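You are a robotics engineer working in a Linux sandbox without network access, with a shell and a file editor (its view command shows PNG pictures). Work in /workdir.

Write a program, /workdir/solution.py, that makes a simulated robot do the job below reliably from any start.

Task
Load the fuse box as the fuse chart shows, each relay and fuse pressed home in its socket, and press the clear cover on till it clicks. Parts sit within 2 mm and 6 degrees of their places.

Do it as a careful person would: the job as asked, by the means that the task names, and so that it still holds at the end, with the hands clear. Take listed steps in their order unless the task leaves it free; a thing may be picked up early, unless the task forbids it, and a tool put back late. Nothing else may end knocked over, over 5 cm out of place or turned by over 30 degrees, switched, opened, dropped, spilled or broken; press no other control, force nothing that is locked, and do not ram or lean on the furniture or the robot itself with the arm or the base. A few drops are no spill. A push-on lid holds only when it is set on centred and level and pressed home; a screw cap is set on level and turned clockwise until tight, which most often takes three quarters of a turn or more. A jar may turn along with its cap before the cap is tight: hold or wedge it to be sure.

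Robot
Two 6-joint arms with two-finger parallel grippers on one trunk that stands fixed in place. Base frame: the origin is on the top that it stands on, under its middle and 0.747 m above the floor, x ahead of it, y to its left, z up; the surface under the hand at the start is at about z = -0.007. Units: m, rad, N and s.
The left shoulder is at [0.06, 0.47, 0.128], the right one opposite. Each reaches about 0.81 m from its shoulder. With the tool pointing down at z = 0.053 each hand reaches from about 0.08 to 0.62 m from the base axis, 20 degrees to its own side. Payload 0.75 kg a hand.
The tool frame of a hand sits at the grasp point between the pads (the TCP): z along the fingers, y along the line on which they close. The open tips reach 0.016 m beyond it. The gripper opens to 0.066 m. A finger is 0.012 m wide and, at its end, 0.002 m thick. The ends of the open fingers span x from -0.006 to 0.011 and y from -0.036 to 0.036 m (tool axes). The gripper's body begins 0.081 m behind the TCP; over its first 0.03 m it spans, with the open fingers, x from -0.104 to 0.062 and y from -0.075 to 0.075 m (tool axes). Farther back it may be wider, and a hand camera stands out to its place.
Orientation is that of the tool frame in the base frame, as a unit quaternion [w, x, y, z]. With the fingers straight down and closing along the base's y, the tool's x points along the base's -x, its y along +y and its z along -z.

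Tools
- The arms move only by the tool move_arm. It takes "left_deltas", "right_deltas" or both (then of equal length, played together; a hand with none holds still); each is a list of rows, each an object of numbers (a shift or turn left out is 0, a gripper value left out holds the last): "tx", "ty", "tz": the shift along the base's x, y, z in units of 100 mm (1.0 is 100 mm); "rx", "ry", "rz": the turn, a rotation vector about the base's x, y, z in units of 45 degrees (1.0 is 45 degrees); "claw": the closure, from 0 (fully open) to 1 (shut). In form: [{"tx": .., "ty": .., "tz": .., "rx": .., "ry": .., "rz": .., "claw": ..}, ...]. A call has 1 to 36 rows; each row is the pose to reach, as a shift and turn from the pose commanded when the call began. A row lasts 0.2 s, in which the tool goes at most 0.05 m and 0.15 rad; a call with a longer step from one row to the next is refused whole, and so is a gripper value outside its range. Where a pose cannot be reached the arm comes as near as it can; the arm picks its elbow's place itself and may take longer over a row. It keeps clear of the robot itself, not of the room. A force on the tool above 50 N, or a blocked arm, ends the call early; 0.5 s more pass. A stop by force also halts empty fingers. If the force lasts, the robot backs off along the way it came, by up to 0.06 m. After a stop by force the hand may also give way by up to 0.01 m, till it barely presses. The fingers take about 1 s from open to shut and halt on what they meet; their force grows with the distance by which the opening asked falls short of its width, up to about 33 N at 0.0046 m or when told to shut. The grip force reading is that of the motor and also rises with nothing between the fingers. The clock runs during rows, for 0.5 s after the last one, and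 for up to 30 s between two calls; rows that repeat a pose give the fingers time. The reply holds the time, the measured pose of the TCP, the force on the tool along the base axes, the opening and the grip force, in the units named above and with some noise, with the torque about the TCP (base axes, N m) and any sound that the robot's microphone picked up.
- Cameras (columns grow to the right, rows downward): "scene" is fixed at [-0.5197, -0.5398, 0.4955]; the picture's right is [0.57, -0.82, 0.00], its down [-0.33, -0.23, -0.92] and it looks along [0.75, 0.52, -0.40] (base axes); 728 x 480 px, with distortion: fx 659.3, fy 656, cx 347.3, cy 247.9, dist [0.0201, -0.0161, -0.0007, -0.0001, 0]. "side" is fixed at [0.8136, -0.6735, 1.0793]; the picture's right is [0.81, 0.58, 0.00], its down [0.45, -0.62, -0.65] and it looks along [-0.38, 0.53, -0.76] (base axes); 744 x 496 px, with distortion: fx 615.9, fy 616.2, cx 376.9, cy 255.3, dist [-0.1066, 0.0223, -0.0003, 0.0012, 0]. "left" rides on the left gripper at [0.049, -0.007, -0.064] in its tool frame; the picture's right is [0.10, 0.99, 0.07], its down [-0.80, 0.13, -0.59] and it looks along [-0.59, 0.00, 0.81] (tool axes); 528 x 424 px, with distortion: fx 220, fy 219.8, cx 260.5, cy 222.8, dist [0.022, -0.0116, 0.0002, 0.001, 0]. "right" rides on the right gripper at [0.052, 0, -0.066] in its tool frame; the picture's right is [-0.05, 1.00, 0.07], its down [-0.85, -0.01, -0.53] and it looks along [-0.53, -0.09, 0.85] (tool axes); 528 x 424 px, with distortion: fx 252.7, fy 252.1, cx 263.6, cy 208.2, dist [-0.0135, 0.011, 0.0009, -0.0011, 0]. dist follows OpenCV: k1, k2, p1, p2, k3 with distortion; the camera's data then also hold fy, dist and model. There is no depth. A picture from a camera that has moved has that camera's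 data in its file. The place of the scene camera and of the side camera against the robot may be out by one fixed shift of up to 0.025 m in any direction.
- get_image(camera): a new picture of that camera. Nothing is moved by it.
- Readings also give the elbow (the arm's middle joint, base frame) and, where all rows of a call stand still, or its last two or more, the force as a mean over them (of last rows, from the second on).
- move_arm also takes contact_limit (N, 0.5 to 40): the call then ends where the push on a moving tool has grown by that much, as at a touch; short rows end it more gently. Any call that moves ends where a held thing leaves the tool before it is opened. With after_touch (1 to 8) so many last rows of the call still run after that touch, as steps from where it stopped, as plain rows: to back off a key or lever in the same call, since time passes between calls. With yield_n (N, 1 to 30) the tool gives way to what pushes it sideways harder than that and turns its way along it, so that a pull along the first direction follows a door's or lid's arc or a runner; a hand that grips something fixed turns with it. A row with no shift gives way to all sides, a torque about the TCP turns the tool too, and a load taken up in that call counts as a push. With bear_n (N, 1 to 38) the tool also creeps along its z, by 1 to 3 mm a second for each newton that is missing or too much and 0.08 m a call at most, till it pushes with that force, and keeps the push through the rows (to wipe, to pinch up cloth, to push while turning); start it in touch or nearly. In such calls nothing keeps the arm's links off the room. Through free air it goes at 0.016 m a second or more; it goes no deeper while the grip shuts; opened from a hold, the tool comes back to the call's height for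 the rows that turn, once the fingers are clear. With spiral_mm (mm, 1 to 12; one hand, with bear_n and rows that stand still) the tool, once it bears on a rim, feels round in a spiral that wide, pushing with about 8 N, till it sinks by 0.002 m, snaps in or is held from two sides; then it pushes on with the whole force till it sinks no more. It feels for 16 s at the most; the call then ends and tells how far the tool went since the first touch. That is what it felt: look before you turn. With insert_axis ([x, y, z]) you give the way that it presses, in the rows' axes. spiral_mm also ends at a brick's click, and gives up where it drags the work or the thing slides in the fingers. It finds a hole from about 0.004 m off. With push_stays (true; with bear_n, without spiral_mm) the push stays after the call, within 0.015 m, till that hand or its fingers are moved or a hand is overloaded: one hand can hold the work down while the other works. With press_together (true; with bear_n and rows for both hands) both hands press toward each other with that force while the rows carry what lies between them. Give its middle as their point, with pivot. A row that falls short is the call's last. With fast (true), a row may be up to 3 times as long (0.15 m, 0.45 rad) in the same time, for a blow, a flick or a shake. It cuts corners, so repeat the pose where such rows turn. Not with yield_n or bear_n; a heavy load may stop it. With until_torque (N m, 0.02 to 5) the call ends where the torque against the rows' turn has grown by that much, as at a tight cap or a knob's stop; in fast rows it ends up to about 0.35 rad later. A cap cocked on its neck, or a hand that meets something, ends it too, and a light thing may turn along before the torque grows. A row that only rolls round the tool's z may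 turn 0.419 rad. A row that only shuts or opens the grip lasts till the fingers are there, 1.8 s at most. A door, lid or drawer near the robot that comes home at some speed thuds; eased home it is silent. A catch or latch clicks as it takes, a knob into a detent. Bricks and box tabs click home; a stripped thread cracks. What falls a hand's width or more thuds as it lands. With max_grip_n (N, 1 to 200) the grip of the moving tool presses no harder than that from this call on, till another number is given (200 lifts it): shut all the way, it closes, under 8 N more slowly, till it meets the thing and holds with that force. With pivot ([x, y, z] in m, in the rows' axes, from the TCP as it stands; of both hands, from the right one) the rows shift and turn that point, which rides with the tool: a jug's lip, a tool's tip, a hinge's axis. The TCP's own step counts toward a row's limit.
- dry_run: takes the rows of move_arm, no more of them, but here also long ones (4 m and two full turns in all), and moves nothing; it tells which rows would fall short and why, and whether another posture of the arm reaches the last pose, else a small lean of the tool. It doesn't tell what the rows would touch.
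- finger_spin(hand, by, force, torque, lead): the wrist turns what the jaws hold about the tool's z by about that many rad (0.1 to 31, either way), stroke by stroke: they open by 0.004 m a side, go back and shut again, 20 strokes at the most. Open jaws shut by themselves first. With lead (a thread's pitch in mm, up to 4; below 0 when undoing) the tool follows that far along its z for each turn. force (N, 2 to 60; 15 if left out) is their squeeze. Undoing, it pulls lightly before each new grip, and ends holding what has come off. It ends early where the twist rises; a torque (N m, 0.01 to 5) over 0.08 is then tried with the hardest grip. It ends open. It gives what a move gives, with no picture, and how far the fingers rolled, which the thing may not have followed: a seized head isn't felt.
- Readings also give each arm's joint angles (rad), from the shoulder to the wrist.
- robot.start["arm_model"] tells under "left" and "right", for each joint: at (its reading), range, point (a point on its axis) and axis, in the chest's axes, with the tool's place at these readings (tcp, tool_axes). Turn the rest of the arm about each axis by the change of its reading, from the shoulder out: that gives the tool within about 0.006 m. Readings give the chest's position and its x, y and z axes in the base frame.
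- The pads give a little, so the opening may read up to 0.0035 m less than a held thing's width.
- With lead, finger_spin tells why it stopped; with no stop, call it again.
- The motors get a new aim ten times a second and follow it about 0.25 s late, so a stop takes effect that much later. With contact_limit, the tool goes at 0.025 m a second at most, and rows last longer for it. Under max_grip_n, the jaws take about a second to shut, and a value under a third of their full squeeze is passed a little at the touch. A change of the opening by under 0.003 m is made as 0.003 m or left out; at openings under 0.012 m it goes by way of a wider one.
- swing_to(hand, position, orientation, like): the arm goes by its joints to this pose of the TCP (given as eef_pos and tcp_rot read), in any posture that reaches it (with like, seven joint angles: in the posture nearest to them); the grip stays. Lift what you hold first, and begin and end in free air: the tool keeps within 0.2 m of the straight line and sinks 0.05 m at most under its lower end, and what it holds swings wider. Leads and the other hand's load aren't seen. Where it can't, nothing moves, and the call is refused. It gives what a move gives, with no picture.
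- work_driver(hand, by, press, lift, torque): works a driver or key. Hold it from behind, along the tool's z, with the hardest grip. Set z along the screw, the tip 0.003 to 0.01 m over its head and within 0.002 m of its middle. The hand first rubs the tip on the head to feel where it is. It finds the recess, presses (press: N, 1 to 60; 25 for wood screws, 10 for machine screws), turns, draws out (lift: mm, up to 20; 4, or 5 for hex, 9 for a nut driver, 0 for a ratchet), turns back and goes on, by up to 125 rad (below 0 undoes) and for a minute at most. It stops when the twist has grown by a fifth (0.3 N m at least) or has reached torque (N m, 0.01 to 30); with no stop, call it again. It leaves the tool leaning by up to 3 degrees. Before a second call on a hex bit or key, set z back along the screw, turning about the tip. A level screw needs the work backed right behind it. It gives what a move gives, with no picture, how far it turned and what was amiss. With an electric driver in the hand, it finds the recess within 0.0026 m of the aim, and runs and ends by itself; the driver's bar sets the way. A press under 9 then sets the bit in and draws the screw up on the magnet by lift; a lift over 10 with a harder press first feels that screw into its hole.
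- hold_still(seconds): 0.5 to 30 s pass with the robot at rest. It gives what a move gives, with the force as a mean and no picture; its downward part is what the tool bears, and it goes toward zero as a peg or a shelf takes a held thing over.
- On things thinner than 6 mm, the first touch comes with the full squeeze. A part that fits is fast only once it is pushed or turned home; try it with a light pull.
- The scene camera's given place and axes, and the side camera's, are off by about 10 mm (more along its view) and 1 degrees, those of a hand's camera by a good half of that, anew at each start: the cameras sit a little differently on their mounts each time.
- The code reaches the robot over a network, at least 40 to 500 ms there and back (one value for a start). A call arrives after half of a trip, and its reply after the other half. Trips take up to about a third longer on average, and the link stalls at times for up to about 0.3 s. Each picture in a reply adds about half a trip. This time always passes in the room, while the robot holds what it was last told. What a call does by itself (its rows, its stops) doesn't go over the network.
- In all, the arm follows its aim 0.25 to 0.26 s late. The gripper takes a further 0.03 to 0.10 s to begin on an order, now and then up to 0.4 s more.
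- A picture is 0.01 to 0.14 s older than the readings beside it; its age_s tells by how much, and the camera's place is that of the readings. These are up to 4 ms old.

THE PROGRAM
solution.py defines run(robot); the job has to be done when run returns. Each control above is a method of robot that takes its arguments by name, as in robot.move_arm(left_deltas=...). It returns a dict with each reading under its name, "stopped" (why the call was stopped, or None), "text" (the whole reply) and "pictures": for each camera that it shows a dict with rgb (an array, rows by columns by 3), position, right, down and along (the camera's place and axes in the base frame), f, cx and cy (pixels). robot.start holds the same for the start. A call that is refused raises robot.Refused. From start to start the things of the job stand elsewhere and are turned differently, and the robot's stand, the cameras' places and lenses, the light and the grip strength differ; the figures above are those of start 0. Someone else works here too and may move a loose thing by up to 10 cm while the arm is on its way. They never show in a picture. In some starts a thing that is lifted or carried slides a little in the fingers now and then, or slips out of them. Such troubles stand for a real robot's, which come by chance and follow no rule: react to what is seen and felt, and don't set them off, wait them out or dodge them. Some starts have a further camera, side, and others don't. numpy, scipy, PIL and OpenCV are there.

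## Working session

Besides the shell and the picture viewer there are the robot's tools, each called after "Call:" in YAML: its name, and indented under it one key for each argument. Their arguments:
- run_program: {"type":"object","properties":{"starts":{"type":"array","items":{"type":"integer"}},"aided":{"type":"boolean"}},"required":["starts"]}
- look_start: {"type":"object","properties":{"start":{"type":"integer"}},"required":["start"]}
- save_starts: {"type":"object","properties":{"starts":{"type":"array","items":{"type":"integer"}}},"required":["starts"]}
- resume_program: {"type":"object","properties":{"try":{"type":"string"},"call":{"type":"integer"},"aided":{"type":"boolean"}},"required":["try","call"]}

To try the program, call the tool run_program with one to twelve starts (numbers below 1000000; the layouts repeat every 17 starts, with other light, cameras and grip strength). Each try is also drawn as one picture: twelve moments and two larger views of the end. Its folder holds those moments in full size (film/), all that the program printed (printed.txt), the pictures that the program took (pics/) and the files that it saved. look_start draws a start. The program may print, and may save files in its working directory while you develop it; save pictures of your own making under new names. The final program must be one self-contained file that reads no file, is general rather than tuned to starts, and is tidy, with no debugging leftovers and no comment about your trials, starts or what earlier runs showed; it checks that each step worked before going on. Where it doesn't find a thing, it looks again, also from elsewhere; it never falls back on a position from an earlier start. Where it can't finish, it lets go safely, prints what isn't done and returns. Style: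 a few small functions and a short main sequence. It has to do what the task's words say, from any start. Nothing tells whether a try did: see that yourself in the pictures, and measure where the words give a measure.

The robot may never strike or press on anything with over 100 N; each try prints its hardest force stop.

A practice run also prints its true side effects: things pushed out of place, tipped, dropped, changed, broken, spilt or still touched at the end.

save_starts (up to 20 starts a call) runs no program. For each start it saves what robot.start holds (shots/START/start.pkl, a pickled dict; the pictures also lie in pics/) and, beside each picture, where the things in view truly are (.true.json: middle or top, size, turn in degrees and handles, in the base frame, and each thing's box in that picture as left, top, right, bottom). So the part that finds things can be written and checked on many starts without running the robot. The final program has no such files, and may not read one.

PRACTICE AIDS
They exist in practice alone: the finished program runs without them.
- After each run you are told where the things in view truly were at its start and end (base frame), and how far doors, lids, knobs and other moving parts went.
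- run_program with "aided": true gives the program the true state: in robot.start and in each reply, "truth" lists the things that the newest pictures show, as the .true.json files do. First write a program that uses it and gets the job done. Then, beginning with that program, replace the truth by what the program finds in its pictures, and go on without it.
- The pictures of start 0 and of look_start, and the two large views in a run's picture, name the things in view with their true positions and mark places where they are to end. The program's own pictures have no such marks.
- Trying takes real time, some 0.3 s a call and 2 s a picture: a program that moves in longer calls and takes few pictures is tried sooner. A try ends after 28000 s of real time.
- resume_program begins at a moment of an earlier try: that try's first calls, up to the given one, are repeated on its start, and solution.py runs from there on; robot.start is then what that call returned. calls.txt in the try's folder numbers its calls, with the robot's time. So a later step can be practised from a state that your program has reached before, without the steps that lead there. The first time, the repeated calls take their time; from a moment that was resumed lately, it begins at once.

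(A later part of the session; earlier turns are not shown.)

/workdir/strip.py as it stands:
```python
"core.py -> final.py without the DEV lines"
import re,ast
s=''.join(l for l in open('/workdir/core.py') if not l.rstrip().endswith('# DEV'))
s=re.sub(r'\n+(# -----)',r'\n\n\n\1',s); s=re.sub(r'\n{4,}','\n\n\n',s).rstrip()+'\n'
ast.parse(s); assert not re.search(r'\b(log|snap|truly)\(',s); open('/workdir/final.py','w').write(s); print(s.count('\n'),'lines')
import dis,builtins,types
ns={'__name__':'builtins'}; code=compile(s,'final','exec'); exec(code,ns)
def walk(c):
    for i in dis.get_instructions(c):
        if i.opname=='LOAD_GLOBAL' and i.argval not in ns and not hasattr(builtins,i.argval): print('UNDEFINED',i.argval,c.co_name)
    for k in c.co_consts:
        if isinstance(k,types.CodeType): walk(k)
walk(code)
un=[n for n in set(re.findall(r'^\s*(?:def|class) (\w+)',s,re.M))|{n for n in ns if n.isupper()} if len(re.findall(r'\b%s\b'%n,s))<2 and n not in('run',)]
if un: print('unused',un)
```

```bash
cd /workdir && cat build.sh && wc -l src/*.py && cat src/h_do.py
```

```text
#!/bin/bash
cd /workdir; cat src/[a-y]_*.py > core.py
python strip.py
  113 src/a_geometry.py
  191 src/b_arm.py
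  158 src/c_box.py
  154 src/d_room.py
  292 src/e_parts.py
  237 src/f_bench.py
  229 src/g_plan.py
  468 src/h_do.py
 1842 total
# ---------------------------------------------------------------- looking round

SURVEY = [(0.08, 0.3), (0, 0.18), (0.11, 0.1), (0.29, 0.07), (0.49, 0.07), (0.49, 0.24), (0.29, 0.23), (0.2, 0.38),
          (0.32, 0.43), (0.48, 0.4), (0.42, 0.55), (0.24, 0.56)]
# Bearing and lean of the camera, its distance and the wrist's roll for the pictures that calibrate an arm.
BOX_VIEWS = [(0, 0, 0.2, -140), (180, 35, 0.24, -90), (90, 30, 0.24, -50), (0, 15, 0.22, 0), (180, 45, 0.26, 0),
             (-90, 30, 0.24, 20), (0, 0, 0.2, 70), (180, 30, 0.3, 110), (0, 0, 0.24, 140)]


def park(space, arm):
    if norm((arm.place() - parked(arm))[:3, 3]) > 0.05:
        space.travel(arm, parked(arm))


def survey(space, arm, wish=Z):
    """Pictures of the arm's half of the table, as far as there is room to take them."""
    views = []
    for x, y in SURVEY:
        with suppress(Trouble):
            views.append(space.look(arm, np.array([x, y * arm.side, 0]), 0.27, wish))
    return views


def find_box(space, arm):
    for x, y in ((0.3, 0), (0.22, 0.08), (0.38, -0.08)):
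        T, points = search_box(space.look(arm, np.array([x, y, 0]), 0.33, roll=arm.side))
        if len(points) > 250:
            return pose(T[:3, 3] * (1, 1, 0), Z * heading(T[:, 0]))
    raise Trouble("the fuse box was not found")


def set_up(arms):
    """Calibrates both arms on the box and finds what is on the table."""
    space, views, box = Space(unseen_heights()), {}, None
    for arm, other in zip(arms, arms[::-1]):
        arm.other = other
        arm.reset()
    for arm in arms:
        park(space, arm.other)
        views[arm] = survey(space, arm)
        box = find_box(space, arm) if box is None else box
        for bearing, lean, distance, roll in BOX_VIEWS:
            wish = slant(heading(box[:3, 3] - shoulder(arm.side)) + np.radians(bearing), np.radians(lean))
            views[arm].append(space.look(arm, box[:3, 3] + 0.04 * Z, distance, wish, np.radians(roll)))
    bench = Bench(arms, *calibrate(arms, sum(views.values(), []), box))
    for arm in arms:
        calibrate_roll(arm, views[arm])
        balance_colours(arm, views[arm], bench.box.T, bench.scale)
    bench.take_stock(sum(views.values(), []))
    return bench


def look_again(bench):
    """Looks the table over anew, each time from another side."""
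    bench.rounds += 1
    log('  again')  # DEV
    space, views = Space(np.maximum(bench.fixed, bench.table + 0.09)), []
    for arm in bench.arms:
        park(space, arm.other)
        views += survey(space, arm, slant(2.4 * (bench.rounds - 1), 0.3))
    bench.take_stock(views)


def examine(bench, part):
    """Finds a part's pose from close by, from sides where nothing is in the way; gives its tone."""
    arm, space, centre, views, fits = bench.nearest(part.T), bench.space(), carry(part.T, part.centre), [], []
    park(space, arm.other)
    others = bench.space(part)
    ways = [way for way in SLANTS if others.gap(centre + way * np.arange(6, 120, 3)[:, None] * MM, 4) > 0] or SLANTS
    out = heading(centre - shoulder(arm.side)) + 0.3 * bench.whim()
    for bearing in (1.6, -1.6, 3.1, 0):
        views.append(space.look(arm, centre, 0.14, slant(out + bearing, 0.45), ways=ways))
        if len(views) > 1:
            fits.append(fit_part(part, views, centre, bench.ground, part.T))
            T, sure = fits[-1]; log('  examine', sure, (T - part.T)[:3, 3] * 1e3, T[2, :3] * 100, 'z', (carry(T, part.centre)[2] - bench.table - part.size[1] / 2) * 1e3)  # DEV
            if not 0.1 < fits[-1][1] < 0.65:
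                break
    T, sure = fits[np.argmax([sure + 0.05 * more_views for more_views, (_, sure) in enumerate(fits)])]
    snap('examine', views, part, T)  # DEV
    tone = part.tone_in(views, T)
    nearest = min((other for other in bench.parts if other.looks == part.looks), key=lambda other: abs(other.tone - tone))
    if sure < 0.38 or part.compared and nearest.colour != part.colour:
        bench.doubted.append((part.name, centre))
        bench.stale = True
        raise Trouble(f"the {part.name} is not where it was seen")
    part.T = T
    return tone


def compare_colours(bench, kin):
    """Tells red, orange, tan and yellow fuses apart by seeing all of them from close by."""
    found = sorted(((examine(bench, part), part.T) for part in kin), key=lambda seen: seen[0])
    log('  tones', [round(f[0]) for f in found])  # DEV
    for part, (tone, T) in zip(sorted(kin, key=lambda part: part.tone), found):
        part.tone, part.T, part.compared = tone, T, True


def examine_cover(bench, arm):
    cover, space = bench.cover, bench.space()
    park(space, arm.other)
    out = heading(cover.T[:3, 3] - shoulder(arm.side))
    views = [space.look(arm, cover.T[:3, 3], 0.3, slant(out + bearing, 0.3), roll) for bearing, roll in ((1.6, -1), (3.1, 0), (-1.6, 1))]
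    T, share = bench.settle(cover, views, cover.T)
    snap('examine', views, cover, T)  # DEV
    if share < 0.4:
        bench.stale = True
        raise Trouble("the cover is not where it was seen")
    cover.T = cover.rest = T


def height_in_socket(bench, part, views):
    """How far the pictures show a part to stand above its seat; infinite if it is not upright in its socket."""
    seat = bench.box.T @ part.socket
    guesses = [raised(seat, height) for height in np.linspace(0, part.blade, 4)]
    T, sure = best_fit(part, views, guesses, (MM, MM, 0.002, 0.05, 0.05, 0.03))
    off = inv(seat) @ T
    log('  seat', part.name, sure, off[:3, 3] * 1e3, np.degrees(turn_of(off)), truly(views[0].arm, part, seat)); snap('seat', views, part, T)  # DEV
    return off[2, 3] if sure > 0.25 and norm(off[:2, 3]) < 0.002 and off[2, 2] > 0.97 else np.inf


def look_at_box(bench, place):
    space, arm = bench.space(), bench.nearest(pose(place))
    park(space, arm.other)
    views = [space.look(arm, place, 0.17, slant(heading(-bench.box.T[:, 1]) + bearing, 0.7)) for bearing in (-0.7, 0.7, 3)]
    bench.track_box(views)
    return views


# ---------------------------------------------------------------- handling things

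def take_hold(arm, thing, T, view):
    """Notes that an arm holds a thing which has about this pose, squared between the pads."""
    held = inv(arm.place()) @ T
    axis = abs(held[1, :3]).argmax()
    arm.held = nudged(held, np.r_[0, 0, 0, np.cross(held[:3, axis], Y * np.sign(held[1, axis]))])
    ends = carry(arm.held, thing.corners)[..., 1]
    arm.held[1, 3] -= (ends.min() + ends.max()) / 2
    arm.load, arm.last_seen, thing.T = thing, view, None


def check_hold(arm, pushed=False):
    """Looks whether the held thing has slid in the fingers, and gives the picture.

    That only shows a shift across the line of sight, which is taken for a slide the way that the thing hung or was pushed.
    """
    thing, view = arm.load, arm.look()
    first = arm.last_seen or view
    tool = arm.place(first.q)
    across = unit(np.cross(Y, carry(arm.held, thing.centre) - arm.mount[:3, 3]))
    shift, match = shift_between(first, view, thing, tool @ arm.held, tool[:3, :3] @ across)
    snap('first', [first], thing, tool @ arm.held)  # DEV
    if abs(shift) > 0.6 * MM:
        ways = -unit(np.linspace(tool[2, :3], arm.place()[2, :3], 7)) * (-1 if pushed else 1)
        slide = min((way * shift / (way @ across) for way in ways), key=lambda s: abs(norm(s) - 0.0035) + 0.006 * (s @ ways[3] < 0))
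        arm.held = pose(slide if 1.1 * MM < abs(shift) and norm(slide) < 0.012 else across * shift) @ arm.held
    arm.last_seen = view
    log('  hold', float(match), shift * 1e3, 'SLID' * int(abs(shift) > 0.6 * MM), truly(arm, thing, arm.place() @ arm.held)); snap('hold', [view], thing, arm.place() @ arm.held)  # DEV
    if arm.width() < 0.002 or match < 0.35:
        raise Trouble(f"the {thing.name} is no longer held as it was")
    return view


def sight_held(giver, view, others):
    """The pose of a held part, by the holding hand's picture and at last by the other hand's alone."""
    guesses = [giver.place() @ giver.held @ pose(shift) for shift in lattice((0, -4, -4), (0, 4, 4), 4) * MM]
    T, sure = best_fit(giver.load, [view, *others], guesses, (0.002,) * 3 + (0.01,) * 3)
    D = inv(giver.place() @ giver.held) @ T; T2, s2 = refine_pose(giver.load, others, T, (0.0007,) * 3 + (0.005,) * 3); log('  both', sure, D[:3, 3] * 1e3, s2, (inv(T) @ T2)[:3, 3] * 1e3, truly(giver, giver.load, T2)); snap('both', [view, *others], giver.load, T2)  # DEV
    if sure < 0.3:
        raise Trouble(f"the {giver.load.name} is no longer held as it was")
    return refine_pose(giver.load, others, T, (0.0007,) * 3 + (0.005,) * 3)[0]


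def pinch(arm, thing, T, grip):
    """Brings the open fingers round a thing that has this pose, and shuts them on it."""
    opening = arm.width()
    arm.hone(T @ grip.T, (1.2, 1.2, 0.8))
    log('  down', (arm.place() - T @ grip.T)[:3, 3] * 1e3, arm.reading('contact_force'))  # DEV
    if (arm.place() - T @ grip.T)[2, 3] > min(1.2 * thing.halves[1, 1], 0.005):
        raise Trouble(f"the fingers did not get round the {thing.name}")
    arm.grip(0)
    log('  width', (arm.width() - grip.width) * 1e3, float(arm.reading('gripper_force')))  # DEV
    narrowest = 0.002 if grip.rough else grip.width - 0.004 - thing.blade * (grip.axis == 2)
    if not narrowest < arm.width() < grip.width + 0.002:
        arm.grip(opening)
        raise Trouble(f"the {thing.name} did not sit right in the fingers")


def draw_out(bench, arm):
    """Lifts a part that stood upright, and rocks it for as long as a rack that it sticks in comes along."""
    start, blade = arm.place(), arm.load.blade
    for axis in (Y, X, Z) * 2:
        arm.glide(raised(start, blade + 0.002), 0.2)
        view, T = arm.look(), arm.place() @ arm.held
        arm.glide(raised(start, blade + 0.012), 0.2)
        if not rides_along(view, arm.look(), bench.space().maps[0]):
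            return
        bench.stale = True
        path = [arm.solve(raised(T, 0.004) @ spin(axis, angle) @ inv(arm.held)) for angle in (0.12, -0.12) * 5 + (0,)]
        arm.play([q + arm.sag(q) for q in path], 0.7)
    arm.glide(start)
    let_go(arm, 0.01)
    raise Trouble("a part sticks in its rack")


def grasp(bench, thing, arm, grip, opening):
    """Comes down on a thing, pinches it and lifts it."""
    space, T = bench.space(thing), thing.T @ grip.T
    park(bench.space(), arm.other)
    bench.space().travel(arm, space.above(arm, raised(T, 0.01), finger_points(opening)), opening)
    up = way_out(T) - way_out(T) @ T[:3, 1] * T[:3, 1]
    hover = pose(up / up[2] * (carry(thing.T, thing.corners)[..., 2].max() + 0.003 - carry(T, TIP)[2]))
    arm.hone(hover @ T, (1, 1, 3))
    view, hidden = arm.look(), space.hides(thing, T @ arm.mount)
    now, share = refine_pose(thing, [] if hidden else [view], thing.T, (0.0005,) * 3 + (0.003,) * 3, (5, 3, 2))
    log('  hover', share, likeness(thing, [view], now), (now - thing.T)[:3, 3] * 1e3, (arm.place() - hover @ T)[:3, 3] * 1e3, 'hidden' * int(hidden)); snap('hover', [view], thing, now)  # DEV
    if not hidden and share + likeness(thing, [view], now) / 4 < 0.2:
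        raise Trouble(f"the {thing.name} has moved")
    bench.stale = True
    pinch(arm, thing, now, grip)
    bench.stale = False
    take_hold(arm, thing, now, None if hidden else arm.look())
    if thing is not bench.cover and now[2, 2] > 0.9:
        draw_out(bench, arm)
    arm.glide(space.above(arm, arm.place(), front_points(arm)), 0.4)
    check_hold(arm)


def let_go(arm, spare):
    arm.relax()
    arm.load.T, arm.load = arm.place() @ arm.held, None
    arm.grip(arm.width() + spare)


def take_over(taker, giver, grip, hover):
    """Comes onto the part that the other hand holds out and pinches it; that hand lets go, and both see how it then sits."""
    part, views = giver.load, [taker.look(giver)]
    taker.glide(giver.place() @ giver.held @ hover)
    T, before = sight_held(giver, giver.last_seen, views + [taker.look(giver)]), giver.place()
    taker.hone(T @ hover, (1, 1, 3))
    pinch(taker, part, T, grip)
    take_hold(taker, part, giver.place() @ inv(before) @ T, None)
    giver.load = None
    giver.grip(giver.width() + 0.014)
    giver.glide(giver.place() @ pose(-Z * 0.035))
    taker.last_seen = taker.look(giver)
    held, sure = fit_between_pads(taker, [giver.look(taker), taker.last_seen])
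    D = inv(taker.held) @ held; log('  taken', sure, D[:3, 3] * 1e3, np.degrees(norm(turn_of(D)))); snap('taken', [taker.last_seen], part, taker.place() @ held)  # DEV
    if sure > 0.3 and norm((held - taker.held)[:3, 3]) > 1.8 * MM:
        taker.held = held


def hand_over(bench, giver):
    """Passes the held part to the other hand if that is the better way; gives the arm that holds the part then."""
    part, taker, ways = giver.load, giver.other, Ways(bench, giver.load)
    cost, grip = next(ways.by_other_hand(giver, giver.held, giver.width()), (np.inf, None))
    if cost >= ways.as_held(giver) or (T := choose_meeting(bench, giver, grip)) is None:
        return giver
    ways.space.travel(giver, T @ inv(giver.held))
    check_hold(giver)
    T, space = giver.place() @ giver.held, ways.space.beside(giver)
    grip = next((grip for _, grip in ways.by_other_hand(giver, giver.held, giver.width())
                 if all(taker.reaches(T @ raised(grip.T, up)) for up in (0, 0.07))), None)
    if grip is None:
        return giver
    log('  meet', T[:3, 3] * 1e3, np.arccos(T[2, 2]), grip.cost, np.degrees(np.arccos(giver.held[2, :3] @ grip.T[:3, 2])))  # DEV
    hover = raised(grip.T, part.size[2] + 0.003 - carry(grip.T, TIP)[2])
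    away = {giver: giver.place() @ pose(-Z * 0.075), taker: T @ raised(hover, 0.06)}
    space.travel(taker, away[taker], grip.width + 0.012)
    try:
        take_over(taker, giver, grip, hover)
    finally:
        free = taker if taker.load is None else giver
        free.glide(away[free], 0.5)
        park(bench.space().beside(free.other), free)
    return taker


def set_down(bench, arm):
    space = bench.space()
    T = bench.cover.rest @ inv(arm.held) if arm.load is bench.cover else choose_rest(bench, arm)
    above = space.above(arm, T, front_points(arm))
    log('  rest', T[:3, 3] * 1e3)  # DEV
    space.travel(arm, above)
    arm.glide(raised(T, -MM))
    let_go(arm, 0.014)
    arm.glide(above, 0.5)


def bear_down(arm, T, least, most):
    """Lowers the tool through a pose and presses harder and harder until it clicks; gives how deep it got.

    It gives up where a firm push leaves it short of the least depth, or where it sinks beyond the most.
    """
    arm.heard = ""
    with suppress(Trouble):
        arm.dip((arm.place() - T)[2, 3] + 0.004)
        for push in (11, 20, 28, 35, 41, 46):
            depth, force = (T - arm.place())[2, 3], arm.reading("contact_force")
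            log('  push', push, (arm.place() - T)[:3, 3] * 1e3, arm.reading('contact_force'))  # DEV
            if arm.clicked() or push > 25 and depth < least or depth > most or norm(force) > 40:
                break
            arm.glide(raised(T, -depth - 0.004), 0.2, push)
        log('  push', push, (arm.place() - T)[:3, 3] * 1e3, arm.reading('contact_force'), arm.heard)  # DEV
    arm.relax()
    return (T - arm.place())[2, 3]


def seen_in_slots(bench, arm):
    part = arm.load
    with suppress(Trouble):
        box = bench.track_box([check_hold(arm, pushed=True)], 0.012)
        off = (inv(box @ part.socket) @ arm.place() @ arm.held)[:3, 3]
        log('  rim', off * 1e3, truly(arm, part, raised(box @ part.socket, part.blade)), truly(arm, bench.box, box))  # DEV
        return norm(off[:2]) < 0.0025 and -0.003 < off[2] < part.blade - 0.004
    return False


def sticks(bench, arm):
    """Draws the held thing up a little, and lowers it again if the box comes along."""
    start, view = arm.place(), arm.look()
    arm.glide(raised(start, 0.01), 0.2)
    if not rides_along(view, arm.look(), bench.space().maps[0]):
        return False
    arm.glide(start, 0.2)
    return True


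def insert(bench, arm, turn):
    """Sets the held thing into its place, and lets go once it has clicked or stands in its slots."""
    thing, space = arm.load, bench.space()

    def tool_at(box, height):
        return raised(box @ thing.socket @ turn, thing.blade + height) @ inv(arm.held)

    above = space.above(arm, tool_at(bench.box.T, 0), front_points(arm))
    space.travel(arm, above)
    views = [check_hold(arm)]
    box = bench.track_box(views)
    for _ in range(4):
        arm.glide(tool_at(box, 0.008), 0.4)
        box, views = bench.track_box([check_hold(arm), *views], 0.0045), []
        T = tool_at(box @ pose(np.r_[bench.whim(), bench.whim(), 0] * 0.4 * MM), 0)
        arm.hone(arm.place(arm.swung(arm.solve(T), 0.004)), (0.6, 0.6, 3))
        D = inv(box @ thing.socket @ turn) @ arm.place() @ arm.held; log('  over', D[:3, 3] * 1e3 - Z * thing.blade * 1e3, np.degrees(turn_of(D)), truly(arm, bench.box, box))  # DEV
        depth = bear_down(arm, T, thing.blade / 2 - 0.003, thing.blade + 0.003)
        thing.home, slid = arm.clicked(), depth > thing.blade + 0.002
        thing.seated = thing.home or thing is not bench.cover and not slid and seen_in_slots(bench, arm) or sticks(bench, arm)
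        if thing.seated:
            let_go(arm, 0.008 if "fuse" in thing.name else 0.005)
            return arm.glide(above, 0.4)
        if slid:
            arm.held = inv(raised(T, -depth)) @ T @ arm.held
            break
    raise Trouble(f"the {thing.name} did not go into its place")


def press(bench, part):
    """Presses with the shut fingertips across the head of a part that stands in its socket."""
    space, seat = bench.space(), bench.box.T @ part.socket
    for lean, roll, arm in product(np.radians(sorted(range(-40, 41, 8), key=abs)), (np.pi / 2, -np.pi / 2), bench.arms):
        T = seat @ pose(Z * part.size[2], Y * lean) @ spin(Z, roll) @ DOWN @ pose(-TIP)
        if space.admits(arm, T) and arm.reaches(raised(T, 0.05), 0.15):
            park(space, arm.other)
            space.travel(arm, raised(T, 0.05), 0)
            arm.hone(raised(T, part.blade / 2 + 0.005), (1, 1, 3))
            log('  press', arm.name, np.degrees(lean))  # DEV
            bear_down(arm, raised(T, part.blade), -0.003, part.blade + 0.004)
            part.home = arm.clicked()
            arm.glide(raised(T, 0.05), 0.4)
            break
    if not part.home:
        height = height_in_socket(bench, part, look_at_box(bench, carry(seat, part.centre)))
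        part.home = height < 0.0012
        part.seated = part.home or height < part.blade - 0.0017 and bench.setbacks % 3 < 2


def back_off(bench):
    """Raises hands that are low, and sets down what they still hold."""
    for arm in bench.arms:
        if arm.width() < 0.002:
            arm.load = None
        space = bench.space()
        if space.clearance(arm, arm.read(), front_points(arm)) < 0.012:
            arm.glide(space.above(arm, arm.place(), front_points(arm)))
        if arm.load is not None:
            set_down(bench, arm)


# ---------------------------------------------------------------- the job

TRIES = 10


@contextmanager
def troubles_told(robot):
    """Ends a step that has gone wrong, and tells why."""
    try:
        yield
    except (Trouble, robot.Refused, ValueError, cv2.error) as trouble:
        log('  TROUBLE', trouble if isinstance(trouble, Trouble) else 'BUG ' + __import__('traceback').format_exc())  # DEV
        print(f"A step failed: {str(trouble)[:70]}")


def load_part(bench, part):
    """Takes a part to its socket, or to a free spot if it needs another grip first."""
    kin = [other for other in bench.parts if other.looks == part.looks]
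    if bench.stale or part.T is None or not part.compared and any(other.T is None for other in kin):
        return look_again(bench)
    if not part.compared:
        compare_colours(bench, kin)
    examine(bench, part)
    arm, grip, opening = choose_grip(bench, part)
    grasp(bench, part, arm, grip, opening)
    if grip.rough:
        return set_down(bench, arm)
    arm = hand_over(bench, arm)
    turn = seat_for(bench, bench.space(), arm, part, arm.held, 0)
    if turn is None or not bench.setbacks and DETOUR < Ways(bench, part).as_held(arm) < np.inf:
        set_down(bench, arm)
    else:
        insert(bench, arm, turn)


def load_cover(bench, cover):
    if bench.stale or cover.T is None:
        return look_again(bench)
    examine_cover(bench, choose_cover_grip(bench)[0])
    arm, grip, turn = choose_cover_grip(bench)
    grasp(bench, cover, arm, grip, 0.03)
    insert(bench, arm, turn)


def bring_home(bench, thing, load):
    """Works at a thing until it has clicked home or is seen to be down."""
    for attempt in range(TRIES):
        if not thing.home:
            bench.setbacks = max(attempt - 1, 0)
            log(thing.name, bench.arms[0].robot.time, 'call', bench.arms[0].robot.n)  # DEV
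            with troubles_told(bench.arms[0].robot):
                back_off(bench)
                (press if thing.seated else load)(bench, thing)


def finish(bench):
    """Lets go of what is held, takes both hands away and tells what is left undone."""
    with troubles_told(bench.arms[0].robot):
        back_off(bench)
    for arm in bench.arms:
        with troubles_told(arm.robot):
            park(bench.space(), arm)
    undone = [thing.name for thing in (*bench.parts, bench.cover) if not thing.home]
    print("Not done: " + ", ".join(undone) if undone else "The fuse box is loaded and its cover is on.")


def run(robot):
    arms, bench = [Arm(robot, "left"), Arm(robot, "right")], None
    for _ in range(3):
        with troubles_told(robot):
            bench = bench or set_up(arms)
    if bench is None:
        return print("Not done: the whole job")
    for part in bench.parts * 2:
        bring_home(bench, part, load_part)
    if all(part.home for part in bench.parts):
        bring_home(bench, bench.cover, load_cover)
    finish(bench)
def snap(*what): pass  # DEV
def truly(*what): return ''  # DEV
```

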